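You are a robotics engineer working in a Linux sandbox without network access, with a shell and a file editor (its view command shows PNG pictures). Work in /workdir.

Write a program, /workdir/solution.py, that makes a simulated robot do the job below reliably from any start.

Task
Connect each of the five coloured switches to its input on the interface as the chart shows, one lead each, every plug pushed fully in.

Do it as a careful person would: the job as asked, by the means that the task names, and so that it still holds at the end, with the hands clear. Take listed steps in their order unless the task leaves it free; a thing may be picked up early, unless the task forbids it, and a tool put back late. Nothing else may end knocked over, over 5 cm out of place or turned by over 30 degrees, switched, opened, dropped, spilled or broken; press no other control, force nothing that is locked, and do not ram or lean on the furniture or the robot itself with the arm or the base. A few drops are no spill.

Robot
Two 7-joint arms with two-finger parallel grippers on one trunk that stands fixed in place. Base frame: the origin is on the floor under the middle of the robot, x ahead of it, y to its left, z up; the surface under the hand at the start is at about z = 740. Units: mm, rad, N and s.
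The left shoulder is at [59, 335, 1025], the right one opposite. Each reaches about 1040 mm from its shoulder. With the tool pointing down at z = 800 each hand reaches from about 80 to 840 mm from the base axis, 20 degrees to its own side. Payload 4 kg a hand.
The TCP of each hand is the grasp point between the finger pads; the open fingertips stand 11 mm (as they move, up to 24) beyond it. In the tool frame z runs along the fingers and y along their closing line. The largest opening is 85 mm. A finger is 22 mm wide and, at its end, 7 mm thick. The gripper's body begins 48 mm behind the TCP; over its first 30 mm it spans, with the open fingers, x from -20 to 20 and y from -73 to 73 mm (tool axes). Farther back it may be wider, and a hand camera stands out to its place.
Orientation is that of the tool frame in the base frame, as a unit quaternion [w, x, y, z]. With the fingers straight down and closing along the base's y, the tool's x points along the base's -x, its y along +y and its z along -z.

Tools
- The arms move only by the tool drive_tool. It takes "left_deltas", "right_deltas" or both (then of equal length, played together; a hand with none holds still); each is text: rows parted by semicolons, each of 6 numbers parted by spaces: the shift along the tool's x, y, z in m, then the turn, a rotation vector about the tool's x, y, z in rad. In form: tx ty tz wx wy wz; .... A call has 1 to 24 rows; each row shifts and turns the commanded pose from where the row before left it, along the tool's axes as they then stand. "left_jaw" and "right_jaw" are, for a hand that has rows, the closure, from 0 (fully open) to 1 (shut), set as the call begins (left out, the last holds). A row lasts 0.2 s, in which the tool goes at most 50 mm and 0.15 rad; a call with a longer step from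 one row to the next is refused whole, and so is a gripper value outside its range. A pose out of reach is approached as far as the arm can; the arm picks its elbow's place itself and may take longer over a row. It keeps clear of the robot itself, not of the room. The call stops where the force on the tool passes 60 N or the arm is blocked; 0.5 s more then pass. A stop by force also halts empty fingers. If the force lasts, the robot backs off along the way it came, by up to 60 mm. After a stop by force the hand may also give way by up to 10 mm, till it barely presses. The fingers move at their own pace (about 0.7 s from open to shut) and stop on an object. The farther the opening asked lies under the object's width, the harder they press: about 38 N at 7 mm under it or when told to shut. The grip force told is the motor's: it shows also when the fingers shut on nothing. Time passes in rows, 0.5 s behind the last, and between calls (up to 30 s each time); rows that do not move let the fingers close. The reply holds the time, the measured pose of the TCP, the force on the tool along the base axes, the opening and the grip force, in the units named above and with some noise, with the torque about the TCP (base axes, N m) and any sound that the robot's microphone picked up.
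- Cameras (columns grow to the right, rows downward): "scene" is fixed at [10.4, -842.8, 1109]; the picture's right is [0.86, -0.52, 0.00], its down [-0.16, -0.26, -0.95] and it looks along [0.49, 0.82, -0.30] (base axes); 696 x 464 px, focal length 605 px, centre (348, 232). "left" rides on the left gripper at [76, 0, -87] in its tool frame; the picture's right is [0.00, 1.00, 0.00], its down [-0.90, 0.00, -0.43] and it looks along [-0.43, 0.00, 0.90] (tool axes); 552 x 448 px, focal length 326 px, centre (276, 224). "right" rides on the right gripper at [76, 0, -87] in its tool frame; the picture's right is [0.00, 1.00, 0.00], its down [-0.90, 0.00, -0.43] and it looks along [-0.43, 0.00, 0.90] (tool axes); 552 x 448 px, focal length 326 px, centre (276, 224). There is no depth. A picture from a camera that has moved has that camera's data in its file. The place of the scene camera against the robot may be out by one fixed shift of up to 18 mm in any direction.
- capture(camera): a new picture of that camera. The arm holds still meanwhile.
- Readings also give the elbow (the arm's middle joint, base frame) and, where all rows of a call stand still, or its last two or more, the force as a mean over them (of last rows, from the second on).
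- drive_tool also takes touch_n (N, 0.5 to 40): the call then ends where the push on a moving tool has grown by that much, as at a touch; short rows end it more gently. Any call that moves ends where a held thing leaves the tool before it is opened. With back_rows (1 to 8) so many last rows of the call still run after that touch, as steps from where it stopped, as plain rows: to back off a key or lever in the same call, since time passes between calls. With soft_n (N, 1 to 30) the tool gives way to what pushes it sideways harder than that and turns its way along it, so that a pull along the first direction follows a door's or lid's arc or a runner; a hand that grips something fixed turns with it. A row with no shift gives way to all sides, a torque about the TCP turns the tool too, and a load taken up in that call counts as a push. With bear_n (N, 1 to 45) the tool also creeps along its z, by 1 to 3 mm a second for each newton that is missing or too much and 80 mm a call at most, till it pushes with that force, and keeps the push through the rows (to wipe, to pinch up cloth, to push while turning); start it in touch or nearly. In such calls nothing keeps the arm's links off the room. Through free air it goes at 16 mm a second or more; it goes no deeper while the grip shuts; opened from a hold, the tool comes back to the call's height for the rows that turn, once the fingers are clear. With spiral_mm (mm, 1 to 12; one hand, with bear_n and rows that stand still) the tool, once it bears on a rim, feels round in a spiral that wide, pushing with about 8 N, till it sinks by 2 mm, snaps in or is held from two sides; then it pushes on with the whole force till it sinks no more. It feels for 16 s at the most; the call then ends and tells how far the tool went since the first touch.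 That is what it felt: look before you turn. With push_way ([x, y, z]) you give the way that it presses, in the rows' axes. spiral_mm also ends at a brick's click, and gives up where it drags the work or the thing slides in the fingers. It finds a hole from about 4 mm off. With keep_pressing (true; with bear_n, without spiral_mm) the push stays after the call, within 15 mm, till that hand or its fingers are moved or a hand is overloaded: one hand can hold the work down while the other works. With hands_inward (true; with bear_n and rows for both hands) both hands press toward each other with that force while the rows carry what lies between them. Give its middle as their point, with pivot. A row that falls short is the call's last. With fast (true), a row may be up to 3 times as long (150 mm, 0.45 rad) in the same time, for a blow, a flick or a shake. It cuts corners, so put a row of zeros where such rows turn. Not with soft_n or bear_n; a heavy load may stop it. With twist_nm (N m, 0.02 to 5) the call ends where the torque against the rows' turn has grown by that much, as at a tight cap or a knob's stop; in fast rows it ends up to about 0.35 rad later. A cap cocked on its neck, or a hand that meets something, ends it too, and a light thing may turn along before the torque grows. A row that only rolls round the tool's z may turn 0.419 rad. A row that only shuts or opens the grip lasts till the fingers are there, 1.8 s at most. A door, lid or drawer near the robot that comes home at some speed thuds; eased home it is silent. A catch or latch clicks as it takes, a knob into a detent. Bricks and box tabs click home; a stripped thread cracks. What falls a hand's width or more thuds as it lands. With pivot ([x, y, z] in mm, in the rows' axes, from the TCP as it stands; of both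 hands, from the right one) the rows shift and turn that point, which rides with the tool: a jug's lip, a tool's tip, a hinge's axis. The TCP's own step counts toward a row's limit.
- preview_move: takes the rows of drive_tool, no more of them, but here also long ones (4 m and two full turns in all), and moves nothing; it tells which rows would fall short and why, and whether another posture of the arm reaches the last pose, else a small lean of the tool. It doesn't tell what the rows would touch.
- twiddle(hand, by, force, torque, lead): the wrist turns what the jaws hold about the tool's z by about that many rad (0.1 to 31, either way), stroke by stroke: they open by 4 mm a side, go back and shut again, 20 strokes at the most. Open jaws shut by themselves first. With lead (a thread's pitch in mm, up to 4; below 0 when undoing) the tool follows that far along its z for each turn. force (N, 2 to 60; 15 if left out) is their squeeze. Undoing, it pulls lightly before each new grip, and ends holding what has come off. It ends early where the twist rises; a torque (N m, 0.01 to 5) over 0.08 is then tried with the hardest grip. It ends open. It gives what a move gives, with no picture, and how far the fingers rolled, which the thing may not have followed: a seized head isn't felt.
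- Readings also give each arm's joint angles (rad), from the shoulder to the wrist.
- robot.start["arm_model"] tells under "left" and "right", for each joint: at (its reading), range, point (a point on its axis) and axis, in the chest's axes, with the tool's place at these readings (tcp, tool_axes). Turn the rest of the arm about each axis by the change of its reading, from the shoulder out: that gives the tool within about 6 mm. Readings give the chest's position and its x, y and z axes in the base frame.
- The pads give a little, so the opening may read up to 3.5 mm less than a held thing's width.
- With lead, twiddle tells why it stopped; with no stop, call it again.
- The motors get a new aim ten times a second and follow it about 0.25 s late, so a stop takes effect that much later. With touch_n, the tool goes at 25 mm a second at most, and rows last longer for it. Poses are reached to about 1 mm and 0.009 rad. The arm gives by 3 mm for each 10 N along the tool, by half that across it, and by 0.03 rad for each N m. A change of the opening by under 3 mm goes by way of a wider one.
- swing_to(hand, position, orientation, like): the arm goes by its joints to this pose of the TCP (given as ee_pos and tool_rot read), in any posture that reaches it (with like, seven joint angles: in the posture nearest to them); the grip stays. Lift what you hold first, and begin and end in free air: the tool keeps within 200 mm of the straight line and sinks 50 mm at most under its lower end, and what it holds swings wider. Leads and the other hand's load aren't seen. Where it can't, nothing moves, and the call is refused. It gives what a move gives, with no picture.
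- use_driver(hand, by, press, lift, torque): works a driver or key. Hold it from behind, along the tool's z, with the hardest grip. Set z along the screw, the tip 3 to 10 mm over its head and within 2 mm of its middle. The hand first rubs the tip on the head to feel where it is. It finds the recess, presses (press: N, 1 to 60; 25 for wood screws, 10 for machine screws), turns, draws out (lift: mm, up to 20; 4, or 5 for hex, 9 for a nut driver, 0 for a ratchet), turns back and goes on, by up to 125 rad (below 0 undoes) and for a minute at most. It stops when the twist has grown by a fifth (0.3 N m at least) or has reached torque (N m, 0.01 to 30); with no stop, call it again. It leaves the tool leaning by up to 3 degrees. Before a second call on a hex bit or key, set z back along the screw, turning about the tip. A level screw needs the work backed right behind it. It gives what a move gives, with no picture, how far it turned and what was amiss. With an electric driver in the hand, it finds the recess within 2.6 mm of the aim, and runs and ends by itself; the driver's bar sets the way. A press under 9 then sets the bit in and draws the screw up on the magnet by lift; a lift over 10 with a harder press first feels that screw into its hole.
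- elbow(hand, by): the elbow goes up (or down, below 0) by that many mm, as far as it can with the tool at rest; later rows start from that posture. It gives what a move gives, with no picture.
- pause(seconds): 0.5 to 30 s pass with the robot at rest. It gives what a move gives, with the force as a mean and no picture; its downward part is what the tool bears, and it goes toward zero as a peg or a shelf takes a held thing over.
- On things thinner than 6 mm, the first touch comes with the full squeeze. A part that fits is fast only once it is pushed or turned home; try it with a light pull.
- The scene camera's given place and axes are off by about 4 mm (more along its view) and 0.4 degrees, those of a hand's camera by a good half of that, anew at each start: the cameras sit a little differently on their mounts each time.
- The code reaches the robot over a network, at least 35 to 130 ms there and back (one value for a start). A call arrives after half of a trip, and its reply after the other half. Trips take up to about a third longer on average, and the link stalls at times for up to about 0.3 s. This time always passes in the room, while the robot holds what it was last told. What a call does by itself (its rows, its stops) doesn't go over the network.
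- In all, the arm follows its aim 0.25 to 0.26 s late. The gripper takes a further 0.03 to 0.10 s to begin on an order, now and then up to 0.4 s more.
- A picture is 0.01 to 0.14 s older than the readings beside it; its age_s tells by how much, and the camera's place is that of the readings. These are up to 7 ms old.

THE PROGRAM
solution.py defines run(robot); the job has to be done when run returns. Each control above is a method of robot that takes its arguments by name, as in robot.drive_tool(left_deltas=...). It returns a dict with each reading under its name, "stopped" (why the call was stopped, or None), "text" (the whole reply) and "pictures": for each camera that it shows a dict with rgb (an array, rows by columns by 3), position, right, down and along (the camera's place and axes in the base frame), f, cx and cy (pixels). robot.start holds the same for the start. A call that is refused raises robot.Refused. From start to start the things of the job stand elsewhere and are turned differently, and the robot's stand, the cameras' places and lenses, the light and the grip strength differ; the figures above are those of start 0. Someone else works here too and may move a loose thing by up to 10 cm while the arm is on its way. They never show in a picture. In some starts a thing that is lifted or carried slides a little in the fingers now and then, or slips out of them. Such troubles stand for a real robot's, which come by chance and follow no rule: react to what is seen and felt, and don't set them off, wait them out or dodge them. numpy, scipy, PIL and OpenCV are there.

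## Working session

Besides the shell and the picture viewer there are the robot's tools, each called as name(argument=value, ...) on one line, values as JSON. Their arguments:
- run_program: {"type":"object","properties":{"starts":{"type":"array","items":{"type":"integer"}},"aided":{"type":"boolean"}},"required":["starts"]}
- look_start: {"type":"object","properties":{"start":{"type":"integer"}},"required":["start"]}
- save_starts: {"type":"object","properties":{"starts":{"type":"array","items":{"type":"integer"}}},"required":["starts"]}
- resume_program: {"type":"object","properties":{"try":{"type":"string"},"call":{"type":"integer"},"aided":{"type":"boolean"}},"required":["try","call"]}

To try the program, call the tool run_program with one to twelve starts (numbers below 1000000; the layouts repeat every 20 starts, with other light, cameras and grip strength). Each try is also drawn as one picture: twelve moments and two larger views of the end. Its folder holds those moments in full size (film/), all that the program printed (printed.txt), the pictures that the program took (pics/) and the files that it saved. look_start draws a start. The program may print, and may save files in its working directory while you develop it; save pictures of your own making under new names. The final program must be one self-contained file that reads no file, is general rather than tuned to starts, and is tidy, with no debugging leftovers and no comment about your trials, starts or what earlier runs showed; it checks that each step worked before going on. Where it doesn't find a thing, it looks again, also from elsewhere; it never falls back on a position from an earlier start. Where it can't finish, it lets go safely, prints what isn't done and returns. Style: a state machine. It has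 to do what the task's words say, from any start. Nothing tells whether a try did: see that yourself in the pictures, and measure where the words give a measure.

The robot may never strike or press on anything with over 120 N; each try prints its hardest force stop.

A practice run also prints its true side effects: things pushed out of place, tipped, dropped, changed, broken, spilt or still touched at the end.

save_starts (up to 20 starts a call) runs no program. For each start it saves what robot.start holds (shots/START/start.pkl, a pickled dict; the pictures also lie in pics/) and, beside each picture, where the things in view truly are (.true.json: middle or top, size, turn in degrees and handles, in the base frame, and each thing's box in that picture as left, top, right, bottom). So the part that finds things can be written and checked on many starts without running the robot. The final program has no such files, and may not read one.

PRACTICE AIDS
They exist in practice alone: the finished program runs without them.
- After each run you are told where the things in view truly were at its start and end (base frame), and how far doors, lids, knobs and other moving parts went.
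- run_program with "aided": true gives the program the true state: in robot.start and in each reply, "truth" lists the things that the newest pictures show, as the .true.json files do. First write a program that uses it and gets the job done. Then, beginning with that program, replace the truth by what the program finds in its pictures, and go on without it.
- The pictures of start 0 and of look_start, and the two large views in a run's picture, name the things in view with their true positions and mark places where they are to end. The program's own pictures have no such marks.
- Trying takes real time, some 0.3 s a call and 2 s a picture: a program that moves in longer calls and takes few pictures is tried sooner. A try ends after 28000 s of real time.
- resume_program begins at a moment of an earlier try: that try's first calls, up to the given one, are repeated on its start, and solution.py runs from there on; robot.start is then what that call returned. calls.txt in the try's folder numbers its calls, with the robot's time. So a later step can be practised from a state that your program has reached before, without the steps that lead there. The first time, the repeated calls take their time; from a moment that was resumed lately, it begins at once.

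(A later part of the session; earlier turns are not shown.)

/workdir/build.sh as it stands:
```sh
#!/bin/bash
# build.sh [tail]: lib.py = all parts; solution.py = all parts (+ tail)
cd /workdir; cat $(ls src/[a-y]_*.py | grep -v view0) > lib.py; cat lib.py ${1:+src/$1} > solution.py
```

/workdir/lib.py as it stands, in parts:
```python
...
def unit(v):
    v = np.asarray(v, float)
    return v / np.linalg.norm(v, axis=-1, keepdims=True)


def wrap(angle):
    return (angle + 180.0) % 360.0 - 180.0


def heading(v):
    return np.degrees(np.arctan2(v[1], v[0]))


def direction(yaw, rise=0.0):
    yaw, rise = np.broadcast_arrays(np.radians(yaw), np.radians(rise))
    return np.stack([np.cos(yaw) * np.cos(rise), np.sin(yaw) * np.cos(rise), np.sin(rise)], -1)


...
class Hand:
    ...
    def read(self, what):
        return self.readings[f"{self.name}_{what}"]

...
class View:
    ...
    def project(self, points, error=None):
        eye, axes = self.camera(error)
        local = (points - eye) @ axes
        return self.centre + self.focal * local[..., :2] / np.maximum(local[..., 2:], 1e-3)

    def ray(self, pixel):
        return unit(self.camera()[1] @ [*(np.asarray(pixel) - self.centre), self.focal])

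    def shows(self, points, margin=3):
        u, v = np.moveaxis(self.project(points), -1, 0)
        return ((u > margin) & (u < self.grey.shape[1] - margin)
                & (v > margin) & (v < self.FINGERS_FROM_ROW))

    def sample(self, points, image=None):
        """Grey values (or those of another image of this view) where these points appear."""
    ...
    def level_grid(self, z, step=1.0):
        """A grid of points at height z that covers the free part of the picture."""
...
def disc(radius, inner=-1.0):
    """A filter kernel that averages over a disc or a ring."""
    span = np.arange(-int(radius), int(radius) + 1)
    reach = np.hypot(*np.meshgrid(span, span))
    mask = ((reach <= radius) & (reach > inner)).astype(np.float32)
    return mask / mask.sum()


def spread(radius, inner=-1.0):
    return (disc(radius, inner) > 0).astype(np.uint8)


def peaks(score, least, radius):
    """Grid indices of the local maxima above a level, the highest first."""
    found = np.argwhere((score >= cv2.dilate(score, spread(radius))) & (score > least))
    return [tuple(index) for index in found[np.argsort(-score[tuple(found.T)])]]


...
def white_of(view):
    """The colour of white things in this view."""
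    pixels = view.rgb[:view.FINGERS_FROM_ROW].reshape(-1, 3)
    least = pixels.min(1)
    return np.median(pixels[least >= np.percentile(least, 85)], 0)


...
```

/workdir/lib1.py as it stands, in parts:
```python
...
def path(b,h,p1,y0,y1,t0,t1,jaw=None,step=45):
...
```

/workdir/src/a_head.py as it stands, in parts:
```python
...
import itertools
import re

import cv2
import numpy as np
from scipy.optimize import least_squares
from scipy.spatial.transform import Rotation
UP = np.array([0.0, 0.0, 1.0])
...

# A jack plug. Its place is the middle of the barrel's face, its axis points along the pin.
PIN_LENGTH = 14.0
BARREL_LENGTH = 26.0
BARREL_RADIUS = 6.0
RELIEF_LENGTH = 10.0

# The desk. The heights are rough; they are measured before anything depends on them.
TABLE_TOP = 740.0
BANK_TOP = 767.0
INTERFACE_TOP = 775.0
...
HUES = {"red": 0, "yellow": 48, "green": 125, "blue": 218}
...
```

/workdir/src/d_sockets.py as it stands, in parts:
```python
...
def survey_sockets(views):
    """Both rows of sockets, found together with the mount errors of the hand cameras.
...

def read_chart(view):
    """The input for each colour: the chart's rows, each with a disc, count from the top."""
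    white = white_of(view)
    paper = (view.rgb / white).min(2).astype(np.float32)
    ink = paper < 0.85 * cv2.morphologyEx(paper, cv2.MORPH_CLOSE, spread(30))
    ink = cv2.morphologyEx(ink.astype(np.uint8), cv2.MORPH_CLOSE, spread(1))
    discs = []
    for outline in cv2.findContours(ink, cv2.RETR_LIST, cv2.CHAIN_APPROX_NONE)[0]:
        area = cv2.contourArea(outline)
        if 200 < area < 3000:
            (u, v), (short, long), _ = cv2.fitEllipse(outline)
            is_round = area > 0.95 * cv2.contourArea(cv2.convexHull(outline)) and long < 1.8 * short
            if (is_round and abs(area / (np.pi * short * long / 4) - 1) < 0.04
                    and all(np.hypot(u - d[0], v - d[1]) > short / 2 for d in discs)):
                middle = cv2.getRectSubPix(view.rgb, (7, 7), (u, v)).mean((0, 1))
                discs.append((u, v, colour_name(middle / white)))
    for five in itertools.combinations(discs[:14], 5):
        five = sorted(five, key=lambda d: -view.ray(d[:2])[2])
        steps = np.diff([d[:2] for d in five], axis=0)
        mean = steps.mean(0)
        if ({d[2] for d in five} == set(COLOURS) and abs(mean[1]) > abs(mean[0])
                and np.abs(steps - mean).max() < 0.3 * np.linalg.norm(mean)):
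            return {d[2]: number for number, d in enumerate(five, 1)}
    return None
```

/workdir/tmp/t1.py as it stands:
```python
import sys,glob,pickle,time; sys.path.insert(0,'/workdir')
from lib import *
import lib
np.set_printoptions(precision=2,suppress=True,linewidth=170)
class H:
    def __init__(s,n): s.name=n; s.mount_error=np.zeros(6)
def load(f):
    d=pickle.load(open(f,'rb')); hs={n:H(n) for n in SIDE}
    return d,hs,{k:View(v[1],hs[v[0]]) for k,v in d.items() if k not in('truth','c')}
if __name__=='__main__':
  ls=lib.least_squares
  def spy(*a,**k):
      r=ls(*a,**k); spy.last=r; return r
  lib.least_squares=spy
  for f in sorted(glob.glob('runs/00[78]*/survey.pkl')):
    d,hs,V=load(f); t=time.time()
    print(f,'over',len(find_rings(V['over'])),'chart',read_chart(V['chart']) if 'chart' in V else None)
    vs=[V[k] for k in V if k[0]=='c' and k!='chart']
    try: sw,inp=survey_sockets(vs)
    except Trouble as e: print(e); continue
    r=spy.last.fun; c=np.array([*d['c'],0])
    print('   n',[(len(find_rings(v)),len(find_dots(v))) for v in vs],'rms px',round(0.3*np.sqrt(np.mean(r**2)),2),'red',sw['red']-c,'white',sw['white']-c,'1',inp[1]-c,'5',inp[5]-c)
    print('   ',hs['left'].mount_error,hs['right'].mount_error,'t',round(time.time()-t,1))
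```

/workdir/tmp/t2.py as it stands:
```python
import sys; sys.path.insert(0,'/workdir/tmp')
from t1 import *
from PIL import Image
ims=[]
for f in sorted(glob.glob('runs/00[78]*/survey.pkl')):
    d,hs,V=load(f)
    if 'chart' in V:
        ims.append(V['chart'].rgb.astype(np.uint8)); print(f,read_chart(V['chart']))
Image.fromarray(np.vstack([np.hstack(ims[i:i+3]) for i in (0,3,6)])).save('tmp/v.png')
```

View /workdir/tmp/v.png

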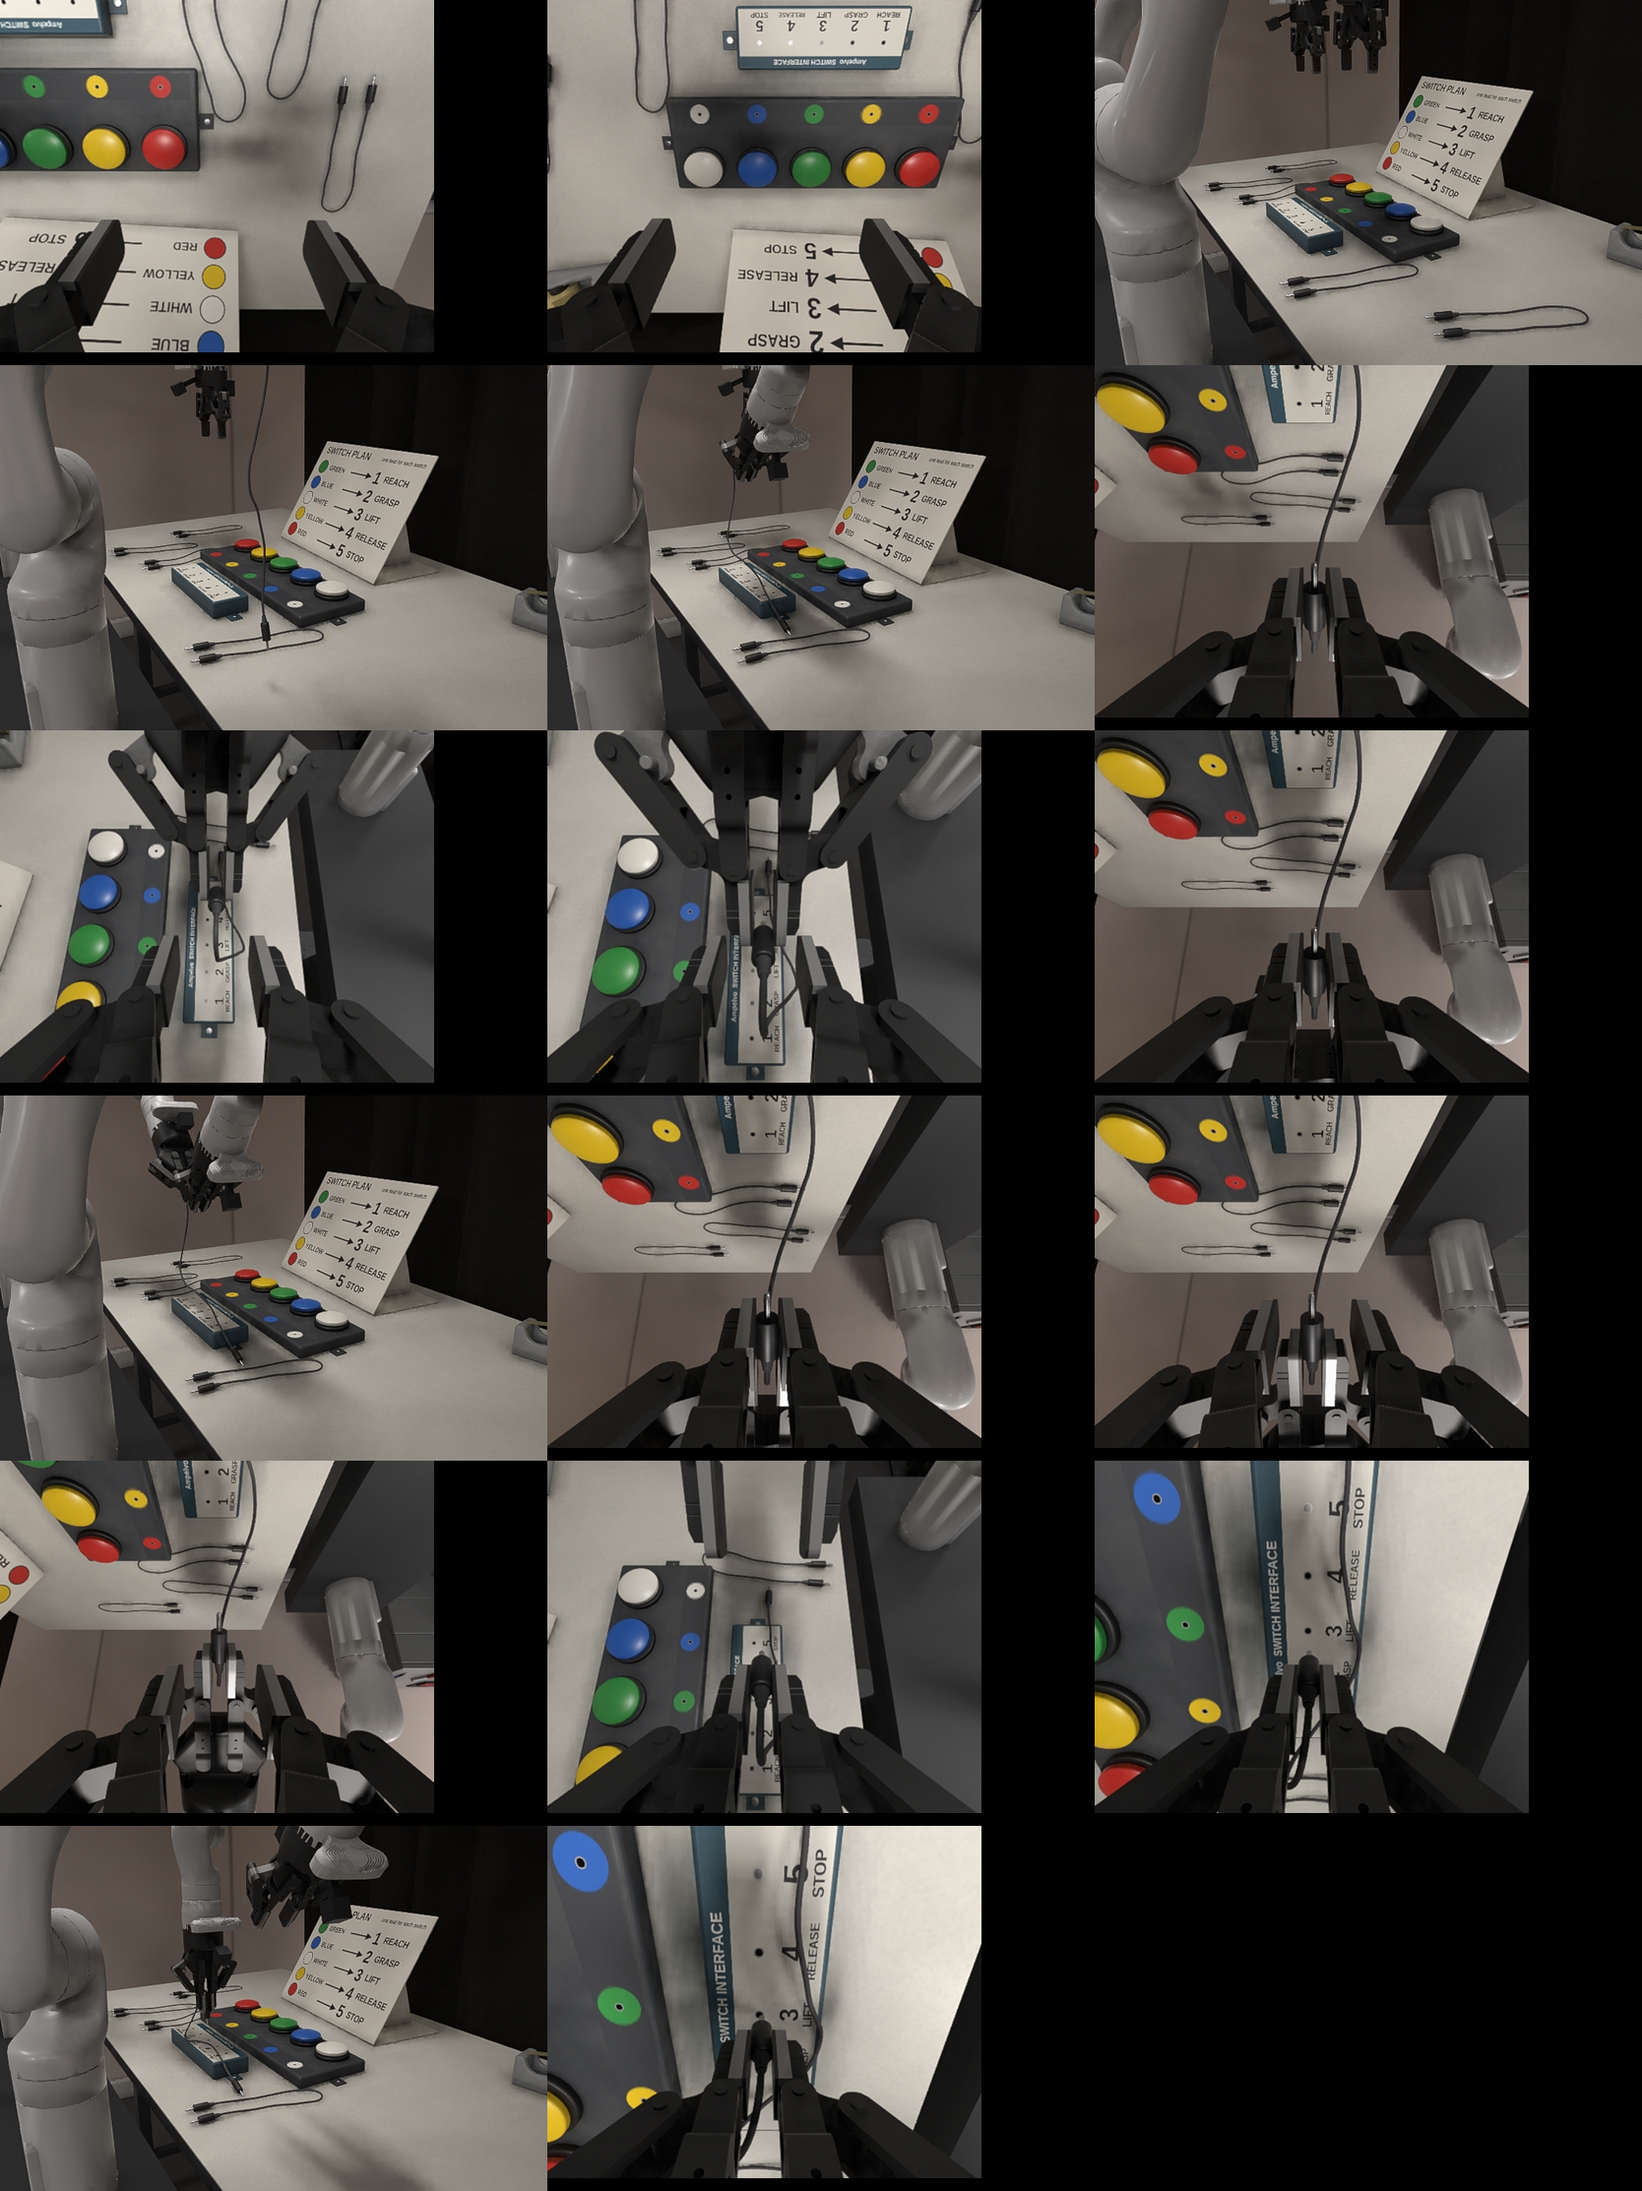

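```bash
cd /workdir; python - <<'E'
s=open('src/d_sockets.py').read()
i=s.index('def read_chart')
s=s[:i]+'''def find_discs(view, hue):
    """Middles and areas of the round patches of one hue."""
    hsv = cv2.cvtColor(view.rgb / white_of(view), cv2.COLOR_RGB2HSV)
    mask = (np.abs(wrap(hsv[..., 0] - hue)) < 24) & (hsv[..., 1] > 0.4) & (hsv[..., 2] > 0.2)
    mask = cv2.morphologyEx(mask.astype(np.uint8), cv2.MORPH_OPEN, spread(3))
    _, _, stats, middles = cv2.connectedComponentsWithStats(mask)
    return [(*middle, area) for (_, _, wide, high, area), middle in zip(stats[1:], middles[1:])
            if 120 < area < 3000 and area > 0.6 * wide * high and 0.5 < wide / high < 2]


def outline_strength(view, middle, area):
    """How clearly a thin, dark, round line of about that area runs near that pixel."""
    paper = cv2.morphologyEx(view.grey, cv2.MORPH_CLOSE, spread(3))
    ink = cv2.dilate(1 - view.grey / (paper + 1), spread(1))
    shifts, sizes = np.arange(-6, 7), np.sqrt(area / np.pi) * np.arange(0.85, 1.35, 0.08)
    rings = np.array(list(itertools.product(shifts, shifts, sizes, sizes)))[:, None]
    pixels = middle + rings[..., :2] + rings[..., 2:] * direction(np.arange(0, 360, 15))[:, :2]
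    along = cv2.remap(ink, pixels.astype(np.float32), None, cv2.INTER_LINEAR)
    return np.percentile(along, 15, axis=1).max()


def read_chart(view):
    """The input for each colour. The chart has a row with a disc for each, input 1 at the top."""
    for four in itertools.product(*(find_discs(view, hue) for hue in HUES.values())):
        names, discs = zip(*sorted(zip(HUES, four), key=lambda d: -view.ray(d[1][:2])[2]))
        discs, choices = np.array(discs), []
        if discs[:, 2].max() > 2.5 * discs[:, 2].min():
            continue
        for white in range(5):
            rows = np.delete(np.arange(5), white)
            column = np.vander(np.arange(5), 3) @ np.polyfit(rows, discs, 2)
            steps = np.diff(column[:, :2], axis=0)
            size = np.linalg.norm(steps.mean(0))
            if (np.abs(steps - steps.mean(0)).max() < 0.25 * size
                    and np.abs(column[rows, :2] - discs[:, :2]).max() < 0.1 * size):
                choices.append((outline_strength(view, column[white, :2], discs[:, 2].mean()), white))
        if choices and max(choices)[0] > 0.12:
            white = max(choices)[1]
            return {name: k for k, name in enumerate((*names[:white], "white", *names[white:]), 1)}
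    return None
'''
open('src/d_sockets.py','w').write(s)
s=open('src/a_head.py').read()
s=s.replace("BANK_TOP = 767.0","BANK_TOP = 765.0").replace("import re\n","from collections import Counter, namedtuple\n")
s=s.replace("RELIEF_LENGTH = 10.0\n","RELIEF_LENGTH = 10.0\nRELIEF_RADII = (3.5, 2.3)\nPlug = namedtuple(\"Plug\", \"face axis\")\n")
open('src/a_head.py','w').write(s)
E
cat > src/e_plugs.py <<'E'


# ---------------------------------------------------------------- plugs

def outline_contrast(view, faces, axes, blur, length):
    """How much darker the picture is just inside than just outside a plug's outline.

    One row for each plug, one column for each stretch of the outline. With less than the
    barrel's whole `length` in sight, only its sides and its face count.
    """
    sight = unit(view.eye - faces)
    across = unit(np.cross(axes, sight))
    facing = np.sign((sight * axes).sum(1, keepdims=True))
    frames = np.stack([axes, across, facing * np.cross(axes, across)], 1)
    steps, stretches = np.linspace(0, 1, 8), []
    for hand in (1, -1):
        stretches.append([((-1 - t * (length - 2), hand * BARREL_RADIUS, 0), (0, hand, 0)) for t in steps])

    def rim(along, angles, outward):
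        return [((along, BARREL_RADIUS * np.sin(a), outward * BARREL_RADIUS * np.cos(a)), (outward, 0, 0))
                for a in np.radians([*angles, *np.negative(angles)])]

    stretches.append(rim(0, (25, 34, 43, 54), 1))
    if length == BARREL_LENGTH:
        stretches.append(rim(-length, (46, 50, 54, 58), -1))
        stretches.append([((-length - RELIEF_LENGTH * t, hand * np.interp(t, (0, 1), RELIEF_RADII), 0),
                           (0, hand, 0)) for t in (0.3, 0.5, 0.7, 0.9) for hand in (1, -1)])
    places, normals = np.moveaxis(np.array(stretches), 2, 0)
    inside, outside = (view.sample(faces[:, None] + (places + step * normals).reshape(-1, 3) @ frames)
                       for step in (-blur, blur))
    contrast = (outside - inside) / (np.maximum(outside, inside) + 20)
    return contrast.reshape(len(faces), -1, 8).mean(2)


def fit_plug(guess, views, across, shifts, tilts, length=BARREL_LENGTH):
    """The plug near a guess whose outline best fits the views, and how distinct it is.

    It may shift along its axis, along `across` and square to both, and tilt the last two ways.
    """
    across = unit(across - guess.axis * (across @ guess.axis))
    frame = np.array([guess.axis, across, np.cross(guess.axis, across)])
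    spans = np.array([*shifts, *np.radians(tilts)])
    finest = max(np.linalg.norm(view.eye - guess.face) / view.focal for view in views) * 1.2

    def plugs(x):
        axes = unit(guess.axis + x[:, 3:] @ frame[1:])
        return guess.face + x[:, :3] @ frame + (axes - guess.axis) * length / 2, axes

    best, chance = np.zeros((1, 5)), np.random.default_rng(0)
    for scale in 0.65 ** np.arange(9):
        trials = best + scale * spans * chance.uniform(-1, 1, (400, 5))
        blur = max(finest, 2.5 * scale)
        scores = sum(outline_contrast(view, *plugs(trials), blur, length).sum(1) for view in views)
        best = trials[np.argsort(-scores)[:5]].mean(0, keepdims=True)
    faces, axes = plugs(best)
    contrast = [np.sort(outline_contrast(view, faces, axes, max(1.5, 1.4 * finest), length)[0])
                for view in views]
    return Plug(faces[0], axes[0]), min((c.mean() + c[0]) / 2 for c in contrast)


class TableMap:
    """What one view shows of the table top, as if seen from straight above."""

    STEP = 1.5

    def __init__(self, view):
        self.view = view
        self.grid = view.level_grid(TABLE_TOP + BARREL_RADIUS, self.STEP)
        flat = view.sample(self.grid)
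        ground = cv2.morphologyEx(flat, cv2.MORPH_CLOSE, spread(8))
        self.on_table = view.shows(self.grid) & (ground > 0.4 * white_of(view).mean())
        self.dark = np.where(self.on_table, 1 - flat / (ground + 1), 0).astype(np.float32)
        self.thick = cv2.morphologyEx(self.dark, cv2.MORPH_OPEN, spread(2.3))

    def at(self, layer, points, beyond=0.0):
        cells = (points[..., :2] - self.grid[0, 0, :2]) / self.STEP
        return map_coordinates(layer.astype(np.float32), np.moveaxis(cells, -1, 0), order=1, cval=beyond)

    def plugs(self, is_wanted):
        """The plugs that lie at places which pass a test."""
        found = []
        for index in peaks(cv2.filter2D(self.thick, -1, disc(7)), 0.16, 6):
            middle = self.grid[index]
            if not is_wanted(middle) or any(np.linalg.norm(middle_of(p) - middle) < 9 for p in found):
                continue
            lines = direction(np.arange(0, 180, 6))
            weight = self.at(self.thick, middle + lines[:, None] * np.arange(-14, 15)[:, None]).sum(1)
            line = lines[np.argmax(sum(np.roll(weight, k) for k in range(-3, 4)))]
            plug, contrast = max(
                (fit_plug(Plug(middle + axis * BARREL_LENGTH / 2, axis), [self.view], UP, (6, 0, 3), (0, 20))
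                 for axis in (line, -line)), key=lambda fit: fit[1])
            if contrast > LEAST_CONTRAST and all(np.linalg.norm(middle_of(p) - middle_of(plug)) > 8 for p in found):
                found.append(plug)
                self.log = getattr(self, "log", []) + [contrast]
        return found


def middle_of(plug):
    return plug.face - plug.axis * BARREL_LENGTH / 2
E
sed -i 's/^from scipy.optimize/from scipy.ndimage import map_coordinates\nfrom scipy.optimize/; s/^COLOURS = (.*/&\nLEAST_CONTRAST = 0.1/' src/a_head.py
./build.sh; python tmp/t2.py
cat > tmp/t4.py <<'E'
import sys; sys.path.insert(0,'/workdir/tmp')
from t1 import *
import os
good=[];bad=[]
for f in sorted(glob.glob('runs/00[78]*/survey.pkl')):
    d,hs,V=load(f); st=int(f.split('start')[1].split('/')[0])
    cf=f.replace('survey','mount')
    if not os.path.exists(cf):
        survey_sockets([V[k] for k in V if k[0]=='c' and k!='chart']); pickle.dump({n:h.mount_error for n,h in hs.items()},open(cf,'wb'))
    for n,e in pickle.load(open(cf,'rb')).items(): hs[n].mount_error=e
    import json
    T={}
    for j in glob.glob(f'shots/{st%20}/pics/*.true.json')+glob.glob(f'shots/{st%20}/*.true.json'):
        J=json.load(open(j)); J=J if isinstance(J,list) else J.get('things',J)
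        for t in J:
            if t['name']=='jack plug': T[tuple(t['centre'])]=1
    for t in d['truth']:
        if t['name']=='jack plug': T[tuple(t['centre'])]=1
    T=np.array(list(T))
    for k in ('s0left','s1left','s0right','s1right'):
        if k not in V: continue
        t=time.time(); m=TableMap(V[k]); P=m.plugs(lambda p:True); t=time.time()-t
        out=[];hit=[]
        for p,c in zip(P,getattr(m,'log',[])):
            ce=p.face-10.5*p.axis; e=np.linalg.norm((T-ce)[:,:2],axis=1); i=e.argmin()
            if e[i]<8: good.append((c,e[i],(ce-T[i])@p.axis,heading(p.axis))); hit.append(i)
            else: bad.append(c); out.append(('FP',np.round(ce[:2]-d['c']),round(c,2)))
            if 2.5<e[i]<8 or (e[i]<8 and abs(heading(p.axis))<120): out.append(('off',np.round(ce-T[i],1),round(heading(p.axis)),round(c,2)))
        miss=[T[i] for i in range(len(T)) if V[k].shows(T[i],22) and not any(np.linalg.norm(T[i]-T[h])<3 for h in hit)]
        print(st,k,len(P),'t',round(t,1),out,'MISS' if miss else '',miss)
good=np.array(good); print(len(good),np.percentile(good[:,0],[0,5,50,100]),np.percentile(good[:,1],[50,95]),good[:,2].mean(),good[:,2].std(),sorted(np.round(bad,2)))
E
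python tmp/t4.py
```

```text
runs/007_start1/survey.pkl {'green': 1, 'blue': 2, 'white': 3, 'yellow': 4, 'red': 5}
runs/007_start17/survey.pkl {'green': 1, 'blue': 2, 'white': 3, 'yellow': 4, 'red': 5}
runs/008_start13/survey.pkl {'green': 1, 'blue': 2, 'white': 3, 'yellow': 4, 'red': 5}
runs/008_start19/survey.pkl {'green': 1, 'blue': 2, 'white': 3, 'yellow': 4, 'red': 5}
runs/008_start2/survey.pkl {'green': 1, 'blue': 2, 'white': 3, 'yellow': 4, 'red': 5}
runs/008_start24/survey.pkl {'green': 1, 'blue': 2, 'white': 3, 'yellow': 4, 'red': 5}
runs/008_start38/survey.pkl {'green': 1, 'blue': 2, 'white': 3, 'yellow': 4, 'red': 5}
runs/008_start5/survey.pkl {'green': 1, 'blue': 2, 'white': 3, 'yellow': 4, 'red': 5}
runs/008_start8/survey.pkl {'green': 1, 'blue': 2, 'white': 3, 'yellow': 4, 'red': 5}
1 s0left 8 t 1.5 [('FP', array([ 98., 239.]), np.float32(0.16)), ('FP', array([ 32., 175.]), np.float32(0.12)), ('FP', array([ 74., 359.]), np.float32(0.15)), ('FP', array([-33., 109.]), np.float32(0.13)), ('FP', array([ 25., 379.]), np.float32(0.11))] MISS [array([426., 303., 746.])]
1 s1left 6 t 0.8 [('FP', array([ 79., 363.]), np.float32(0.21)), ('FP', array([ 28., 390.]), np.float32(0.13)), ('FP', array([ 66., 403.]), np.float32(0.11))]  []
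1 s0right 10 t 1.4 [('FP', array([ -55., -108.]), np.float32(0.18)), ('FP', array([  32., -169.]), np.float32(0.16)), ('FP', array([ 176., -192.]), np.float32(0.16)), ('FP', array([ 178., -135.]), np.float32(0.11)), ('FP', array([ 106., -331.]), np.float32(0.14)), ('FP', array([ 203., -357.]), np.float32(0.2))]  []
1 s1right 4 t 0.6 [('FP', array([-209., -380.]), np.float32(0.26)), ('FP', array([ 212., -623.]), np.float32(0.15)), ('FP', array([ 172., -627.]), np.float32(0.14))]  []
17 s0left 8 t 1.0 [('FP', array([ -2., 247.]), np.float32(0.17)), ('FP', array([ 33., 173.]), np.float32(0.11)), ('FP', array([-36., 167.]), np.float32(0.21))]  []
17 s1left 3 t 0.3 [('FP', array([-211.,  390.]), np.float32(0.21))]  []
17 s0right 10 t 1.3 [('FP', array([ -54., -101.]), np.float32(0.11)), ('FP', array([  99., -238.]), np.float32(0.18)), ('FP', array([-211., -152.]), np.float32(0.24)), ('FP', array([  32., -165.]), np.float32(0.16)), ('FP', array([ 188., -192.]), np.float32(0.12)), ('FP', array([ 183., -140.]), np.float32(0.11))]  []
17 s1right 0 t 0.1 []  []
13 s0left 6 t 0.8 [('FP', array([-46., 103.]), np.float32(0.19)), ('FP', array([ 99., 240.]), np.float32(0.18)), ('FP', array([176.,  94.]), np.float32(0.13))]  []
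13 s1left 6 t 0.8 [('FP', array([ 78., 429.]), np.float32(0.2)), ('FP', array([ 98., 436.]), np.float32(0.19))]  []
13 s0right 7 t 1.2 [('FP', array([ -47., -106.]), np.float32(0.2)), ('FP', array([  31., -167.]), np.float32(0.16)), ('FP', array([ 175., -180.]), np.float32(0.2)), ('FP', array([ 176., -131.]), np.float32(0.16)), ('FP', array([ 238., -175.]), np.float32(0.12))]  []
13 s1right 2 t 0.3 []  []
19 s0left 8 t 1.1 [('FP', array([-52., 104.]), np.float32(0.19)), ('FP', array([ 97., 231.]), np.float32(0.11)), ('off', array([-2.9,  0.1,  0. ]), 144, np.float32(0.36)), ('FP', array([ 31., 177.]), np.float32(0.12)), ('FP', array([-31., 236.]), np.float32(0.17))]  []
19 s1left 4 t 0.6 [('off', array([ 5.7, -1.7,  0. ]), -63, np.float32(0.13))]  []
19 s0right 7 t 1.2 [('FP', array([ -51., -111.]), np.float32(0.22)), ('FP', array([  31., -167.]), np.float32(0.15)), ('FP', array([ 147., -214.]), np.float32(0.15)), ('FP', array([ 175., -135.]), np.float32(0.17)), ('FP', array([ 175., -194.]), np.float32(0.16))]  []
19 s1right 3 t 0.5 []  []
2 s0left 4 t 0.9 [('FP', array([-53., 108.]), np.float32(0.2))]  []
2 s1left 5 t 0.7 [('FP', array([-210.,  353.]), np.float32(0.24))]  []
2 s0right 10 t 1.6 [('FP', array([ -47., -114.]), np.float32(0.17)), ('off', array([-1.1, -2.5,  0. ]), -148, np.float32(0.5)), ('off', array([ 2. , -2.7,  0. ]), -165, np.float32(0.41)), ('FP', array([  32., -167.]), np.float32(0.15)), ('FP', array([ 177., -193.]), np.float32(0.12)), ('FP', array([-214., -196.]), np.float32(0.13)), ('FP', array([ 178., -139.]), np.float32(0.11)), ('FP', array([  70., -321.]), np.float32(0.23)), ('FP', array([176., -92.]), np.float32(0.15))]  []
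2 s1right 4 t 0.6 [('FP', array([  15., -338.]), np.float32(0.25)), ('FP', array([-208., -342.]), np.float32(0.24))] MISS [array([ 467., -358.,  746.])]
24 s0left 5 t 0.8 [('FP', array([-45., 103.]), np.float32(0.19)), ('FP', array([175.,  94.]), np.float32(0.12))]  []
24 s1left 4 t 0.6 [('FP', array([ 10., 338.]), np.float32(0.11))] MISS [array([411., 314., 746.]), array([412., 314., 746.])]
24 s0right 10 t 1.5 [('FP', array([ -53., -111.]), np.float32(0.21)), ('FP', array([  31., -159.]), np.float32(0.14)), ('FP', array([ 173., -128.]), np.float32(0.18)), ('FP', array([ 173., -200.]), np.float32(0.17)), ('FP', array([  64., -366.]), np.float32(0.25)), ('FP', array([ 236., -121.]), np.float32(0.12)), ('FP', array([ 183., -272.]), np.float32(0.24))]  []
24 s1right 2 t 0.3 [('FP', array([  35., -331.]), np.float32(0.3))] MISS [array([ 437., -360.,  746.])]
38 s0left 8 t 1.2 [('FP', array([-48., 102.]), np.float32(0.2)), ('off', array([-2. , -1.9,  0. ]), -143, np.float32(0.5)), ('FP', array([231., 116.]), np.float32(0.21)), ('FP', array([293., 103.]), np.float32(0.14)), ('FP', array([176.,  95.]), np.float32(0.13))]  []
38 s1left 3 t 0.4 []  []
38 s0right 10 t 1.5 [('FP', array([325., -85.]), np.float32(0.31)), ('FP', array([ -50., -104.]), np.float32(0.19)), ('FP', array([ 269., -120.]), np.float32(0.22)), ('FP', array([  31., -157.]), np.float32(0.16)), ('FP', array([ 176., -200.]), np.float32(0.18)), ('FP', array([ 175., -141.]), np.float32(0.16)), ('FP', array([ 281., -143.]), np.float32(0.13)), ('FP', array([175., -89.]), np.float32(0.12))]  []
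38 s1right 2 t 0.3 []  []
5 s0left 11 t 1.9 [('FP', array([-52., 104.]), np.float32(0.19)), ('FP', array([-24., 104.]), np.float32(0.17)), ('FP', array([-208.,  182.]), np.float32(0.26)), ('FP', array([-203.,  100.]), np.float32(0.15)), ('FP', array([-203.,  244.]), np.float32(0.21)), ('off', array([4.5, 2.4, 0. ]), -106, np.float32(0.25)), ('FP', array([ 32., 209.]), np.float32(0.11)), ('FP', array([178.,  94.]), np.float32(0.1)), ('FP', array([117., 168.]), np.float32(0.32))]  []
5 s1left 7 t 1.0 [('FP', array([-209.,  338.]), np.float32(0.28)), ('FP', array([-203.,  392.]), np.float32(0.22)), ('FP', array([ 79., 403.]), np.float32(0.19))]  []
5 s0right 12 t 1.5 [('FP', array([ -52., -111.]), np.float32(0.24)), ('FP', array([  33., -168.]), np.float32(0.15)), ('FP', array([-206., -126.]), np.float32(0.26)), ('FP', array([-204., -198.]), np.float32(0.17)), ('FP', array([ 177., -209.]), np.float32(0.25)), ('FP', array([ 171., -211.]), np.float32(0.19)), ('FP', array([ 177., -134.]), np.float32(0.11)), ('FP', array([ 144., -246.]), np.float32(0.19)), ('FP', array([ 114., -157.]), np.float32(0.17))]  []
5 s1right 3 t 0.4 [('FP', array([  23., -338.]), np.float32(0.25)), ('FP', array([-204., -344.]), np.float32(0.15))] MISS [array([ 520., -413.,  746.])]
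8 s0left 9 t 1.0 [('FP', array([-53., 106.]), np.float32(0.18)), ('FP', array([104., 228.]), np.float32(0.12)), ('FP', array([-28., 270.]), np.float32(0.21)), ('FP', array([ 24., 238.]), np.float32(0.25)), ('FP', array([ 33., 175.]), np.float32(0.13))]  []
8 s1left 5 t 0.5 [('off', array([ 5.4, -0.9,  0. ]), -33, np.float32(0.32)), ('FP', array([-208.,  392.]), np.float32(0.22))]  []
8 s0right 10 t 1.5 [('FP', array([ -60., -111.]), np.float32(0.24)), ('FP', array([-209., -152.]), np.float32(0.31)), ('FP', array([  98., -232.]), np.float32(0.11)), ('FP', array([  27., -159.]), np.float32(0.22)), ('FP', array([ 175., -194.]), np.float32(0.11)), ('FP', array([ 177., -138.]), np.float32(0.2)), ('FP', array([ 151., -209.]), np.float32(0.11))]  []
8 s1right 4 t 0.6 [('FP', array([-309., -353.]), np.float32(0.23)), ('FP', array([-373., -353.]), np.float32(0.24))]  []
9 s0left 8 t 1.3 [('FP', array([-49., 105.]), np.float32(0.22)), ('FP', array([-203.,  190.]), np.float32(0.19)), ('FP', array([177., 101.]), np.float32(0.11)), ('FP', array([ 25., 208.]), np.float32(0.19))]  []
9 s1left 3 t 0.4 [('FP', array([-206.,  344.]), np.float32(0.21))]  []
9 s0right 12 t 1.7 [('FP', array([ -43., -104.]), np.float32(0.13)), ('FP', array([ -76., -105.]), np.float32(0.26)), ('FP', array([  31., -164.]), np.float32(0.16)), ('FP', array([-209., -173.]), np.float32(0.27)), ('FP', array([-210.,  -97.]), np.float32(0.13)), ('FP', array([-205., -249.]), np.float32(0.19)), ('FP', array([  30., -209.]), np.float32(0.12)), ('FP', array([ 177., -135.]), np.float32(0.13)), ('FP', array([ 188., -191.]), np.float32(0.1))]  []
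9 s1right 5 t 0.7 [('off', array([ 3.4, -1.2,  0. ]), 3, np.float32(0.5)), ('FP', array([-204., -403.]), np.float32(0.17)), ('FP', array([-260., -379.]), np.float32(0.21)), ('FP', array([-209., -333.]), np.float32(0.31))]  []
114 [0.13 0.33 0.48 0.59] [1.08 2.78] 0.47764285340014323 1.1176950538834167 [np.float32(0.1), np.float32(0.1), np.float32(0.11), np.float32(0.11), np.float32(0.11), np.float32(0.11), np.float32(0.11), np.float32(0.11), np.float32(0.11), np.float32(0.11), np.float32(0.11), np.float32(0.11), np.float32(0.11), np.float32(0.11), np.float32(0.11), np.float32(0.11), np.float32(0.11), np.float32(0.12), np.float32(0.12), np.float32(0.12), np.float32(0.12), np.float32(0.12), np.float32(0.12), np.float32(0.12), np.float32(0.12), np.float32(0.12), np.float32(0.12), np.float32(0.13), np.float32(0.13), np.float32(0.13), np.float32(0.13), np.float32(0.13), np.float32(0.13), np.float32(0.13), np.float32(0.13), np.float32(0.13), np.float32(0.13), np.float32(0.14), np.float32(0.14), np.float32(0.14), np.float32(0.14), np.float32(0.15), np.float32(0.15), np.float32(0.15), np.float32(0.15), np.float32(0.15), np.float32(0.15), np.float32(0.15), np.float32(0.15), np.float32(0.15), np.float32(0.16), np.float32(0.16), np.float32(0.16), np.float32(0.16), np.float32(0.16), np.float32(0.16), np.float32(0.16), np.float32(0.16), np.float32(0.16), np.float32(0.16), np.float32(0.17), np.float32(0.17), np.float32(0.17), np.float32(0.17), np.float32(0.17), np.float32(0.17), np.float32(0.17), np.float32(0.17), np.float32(0.17), np.float32(0.18), np.float32(0.18), np.float32(0.18), np.float32(0.18), np.float32(0.18), np.float32(0.18), np.float32(0.19), np.float32(0.19), np.float32(0.19), np.float32(0.19), np.float32(0.19), np.float32(0.19), np.float32(0.19), np.float32(0.19), np.float32(0.19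), np.float32(0.19), np.float32(0.19), np.float32(0.19), np.float32(0.2), np.float32(0.2), np.float32(0.2), np.float32(0.2), np.float32(0.2), np.float32(0.2), np.float32(0.2), np.float32(0.21), np.float32(0.21), np.float32(0.21), np.float32(0.21), np.float32(0.21), np.float32(0.21), np.float32(0.21), np.float32(0.21), np.float32(0.21), np.float32(0.22), np.float32(0.22), np.float32(0.22), np.float32(0.22), np.float32(0.22), np.float32(0.22), np.float32(0.23), np.float32(0.23), np.float32(0.24), np.float32(0.24), np.float32(0.24), np.float32(0.24), np.float32(0.24), np.float32(0.24), np.float32(0.24), np.float32(0.25), np.float32(0.25), np.float32(0.25), np.float32(0.25), np.float32(0.25), np.float32(0.26), np.float32(0.26), np.float32(0.26), np.float32(0.26), np.float32(0.27), np.float32(0.28), np.float32(0.3), np.float32(0.31), np.float32(0.31), np.float32(0.31), np.float32(0.32)]
```

```bash
cd /workdir; cat > tmp/t5.py <<'E'
import sys; sys.path.insert(0,'/workdir/tmp')
from t1 import *
from PIL import Image
cases=[(1,'s0left',426,303),(19,'s1left',None,None),(2,'s1right',467,-358),(24,'s1left',411,314),(24,'s1right',437,-360),(5,'s0left',None,None),(5,'s1right',520,-413),(8,'s1left',None,None),(9,'s1right',None,None),(2,'s0right',None,None),(19,'s0left',None,None),(24,'s0right',None,None)]
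ims=[]
for st,k,x,y in cases:
    f=glob.glob(f'runs/00[78]_start{st}/survey.pkl')[0]; d,hs,V=load(f)
    for n,e in pickle.load(open(f.replace('survey','mount'),'rb')).items(): hs[n].mount_error=e
    v=V[k]; m=TableMap(v); P=m.plugs(lambda p:True)
    im=cv2.resize(v.rgb[:270,130:430].astype(np.uint8),None,fx=1.8,fy=1.8,interpolation=cv2.INTER_CUBIC)
    for p,c in zip(P,m.log if P else []):
        a=(v.project(p.face)+.5-[130,0])*1.8; b=(v.project(p.face+p.axis*25)+.5-[130,0])*1.8
        cv2.line(im,tuple(map(int,a)),tuple(map(int,b)),(255,0,0) if c>.3 else (0,0,255),1); cv2.putText(im,'%.2f'%c,tuple(map(int,b)),0,.4,(0,120,0))
    ims.append(im)
Image.fromarray(np.vstack([np.hstack(ims[i:i+3]) for i in (0,3,6,9)])).save('tmp/v.png')
E
python tmp/t5.py
```

```text
(no output)
```

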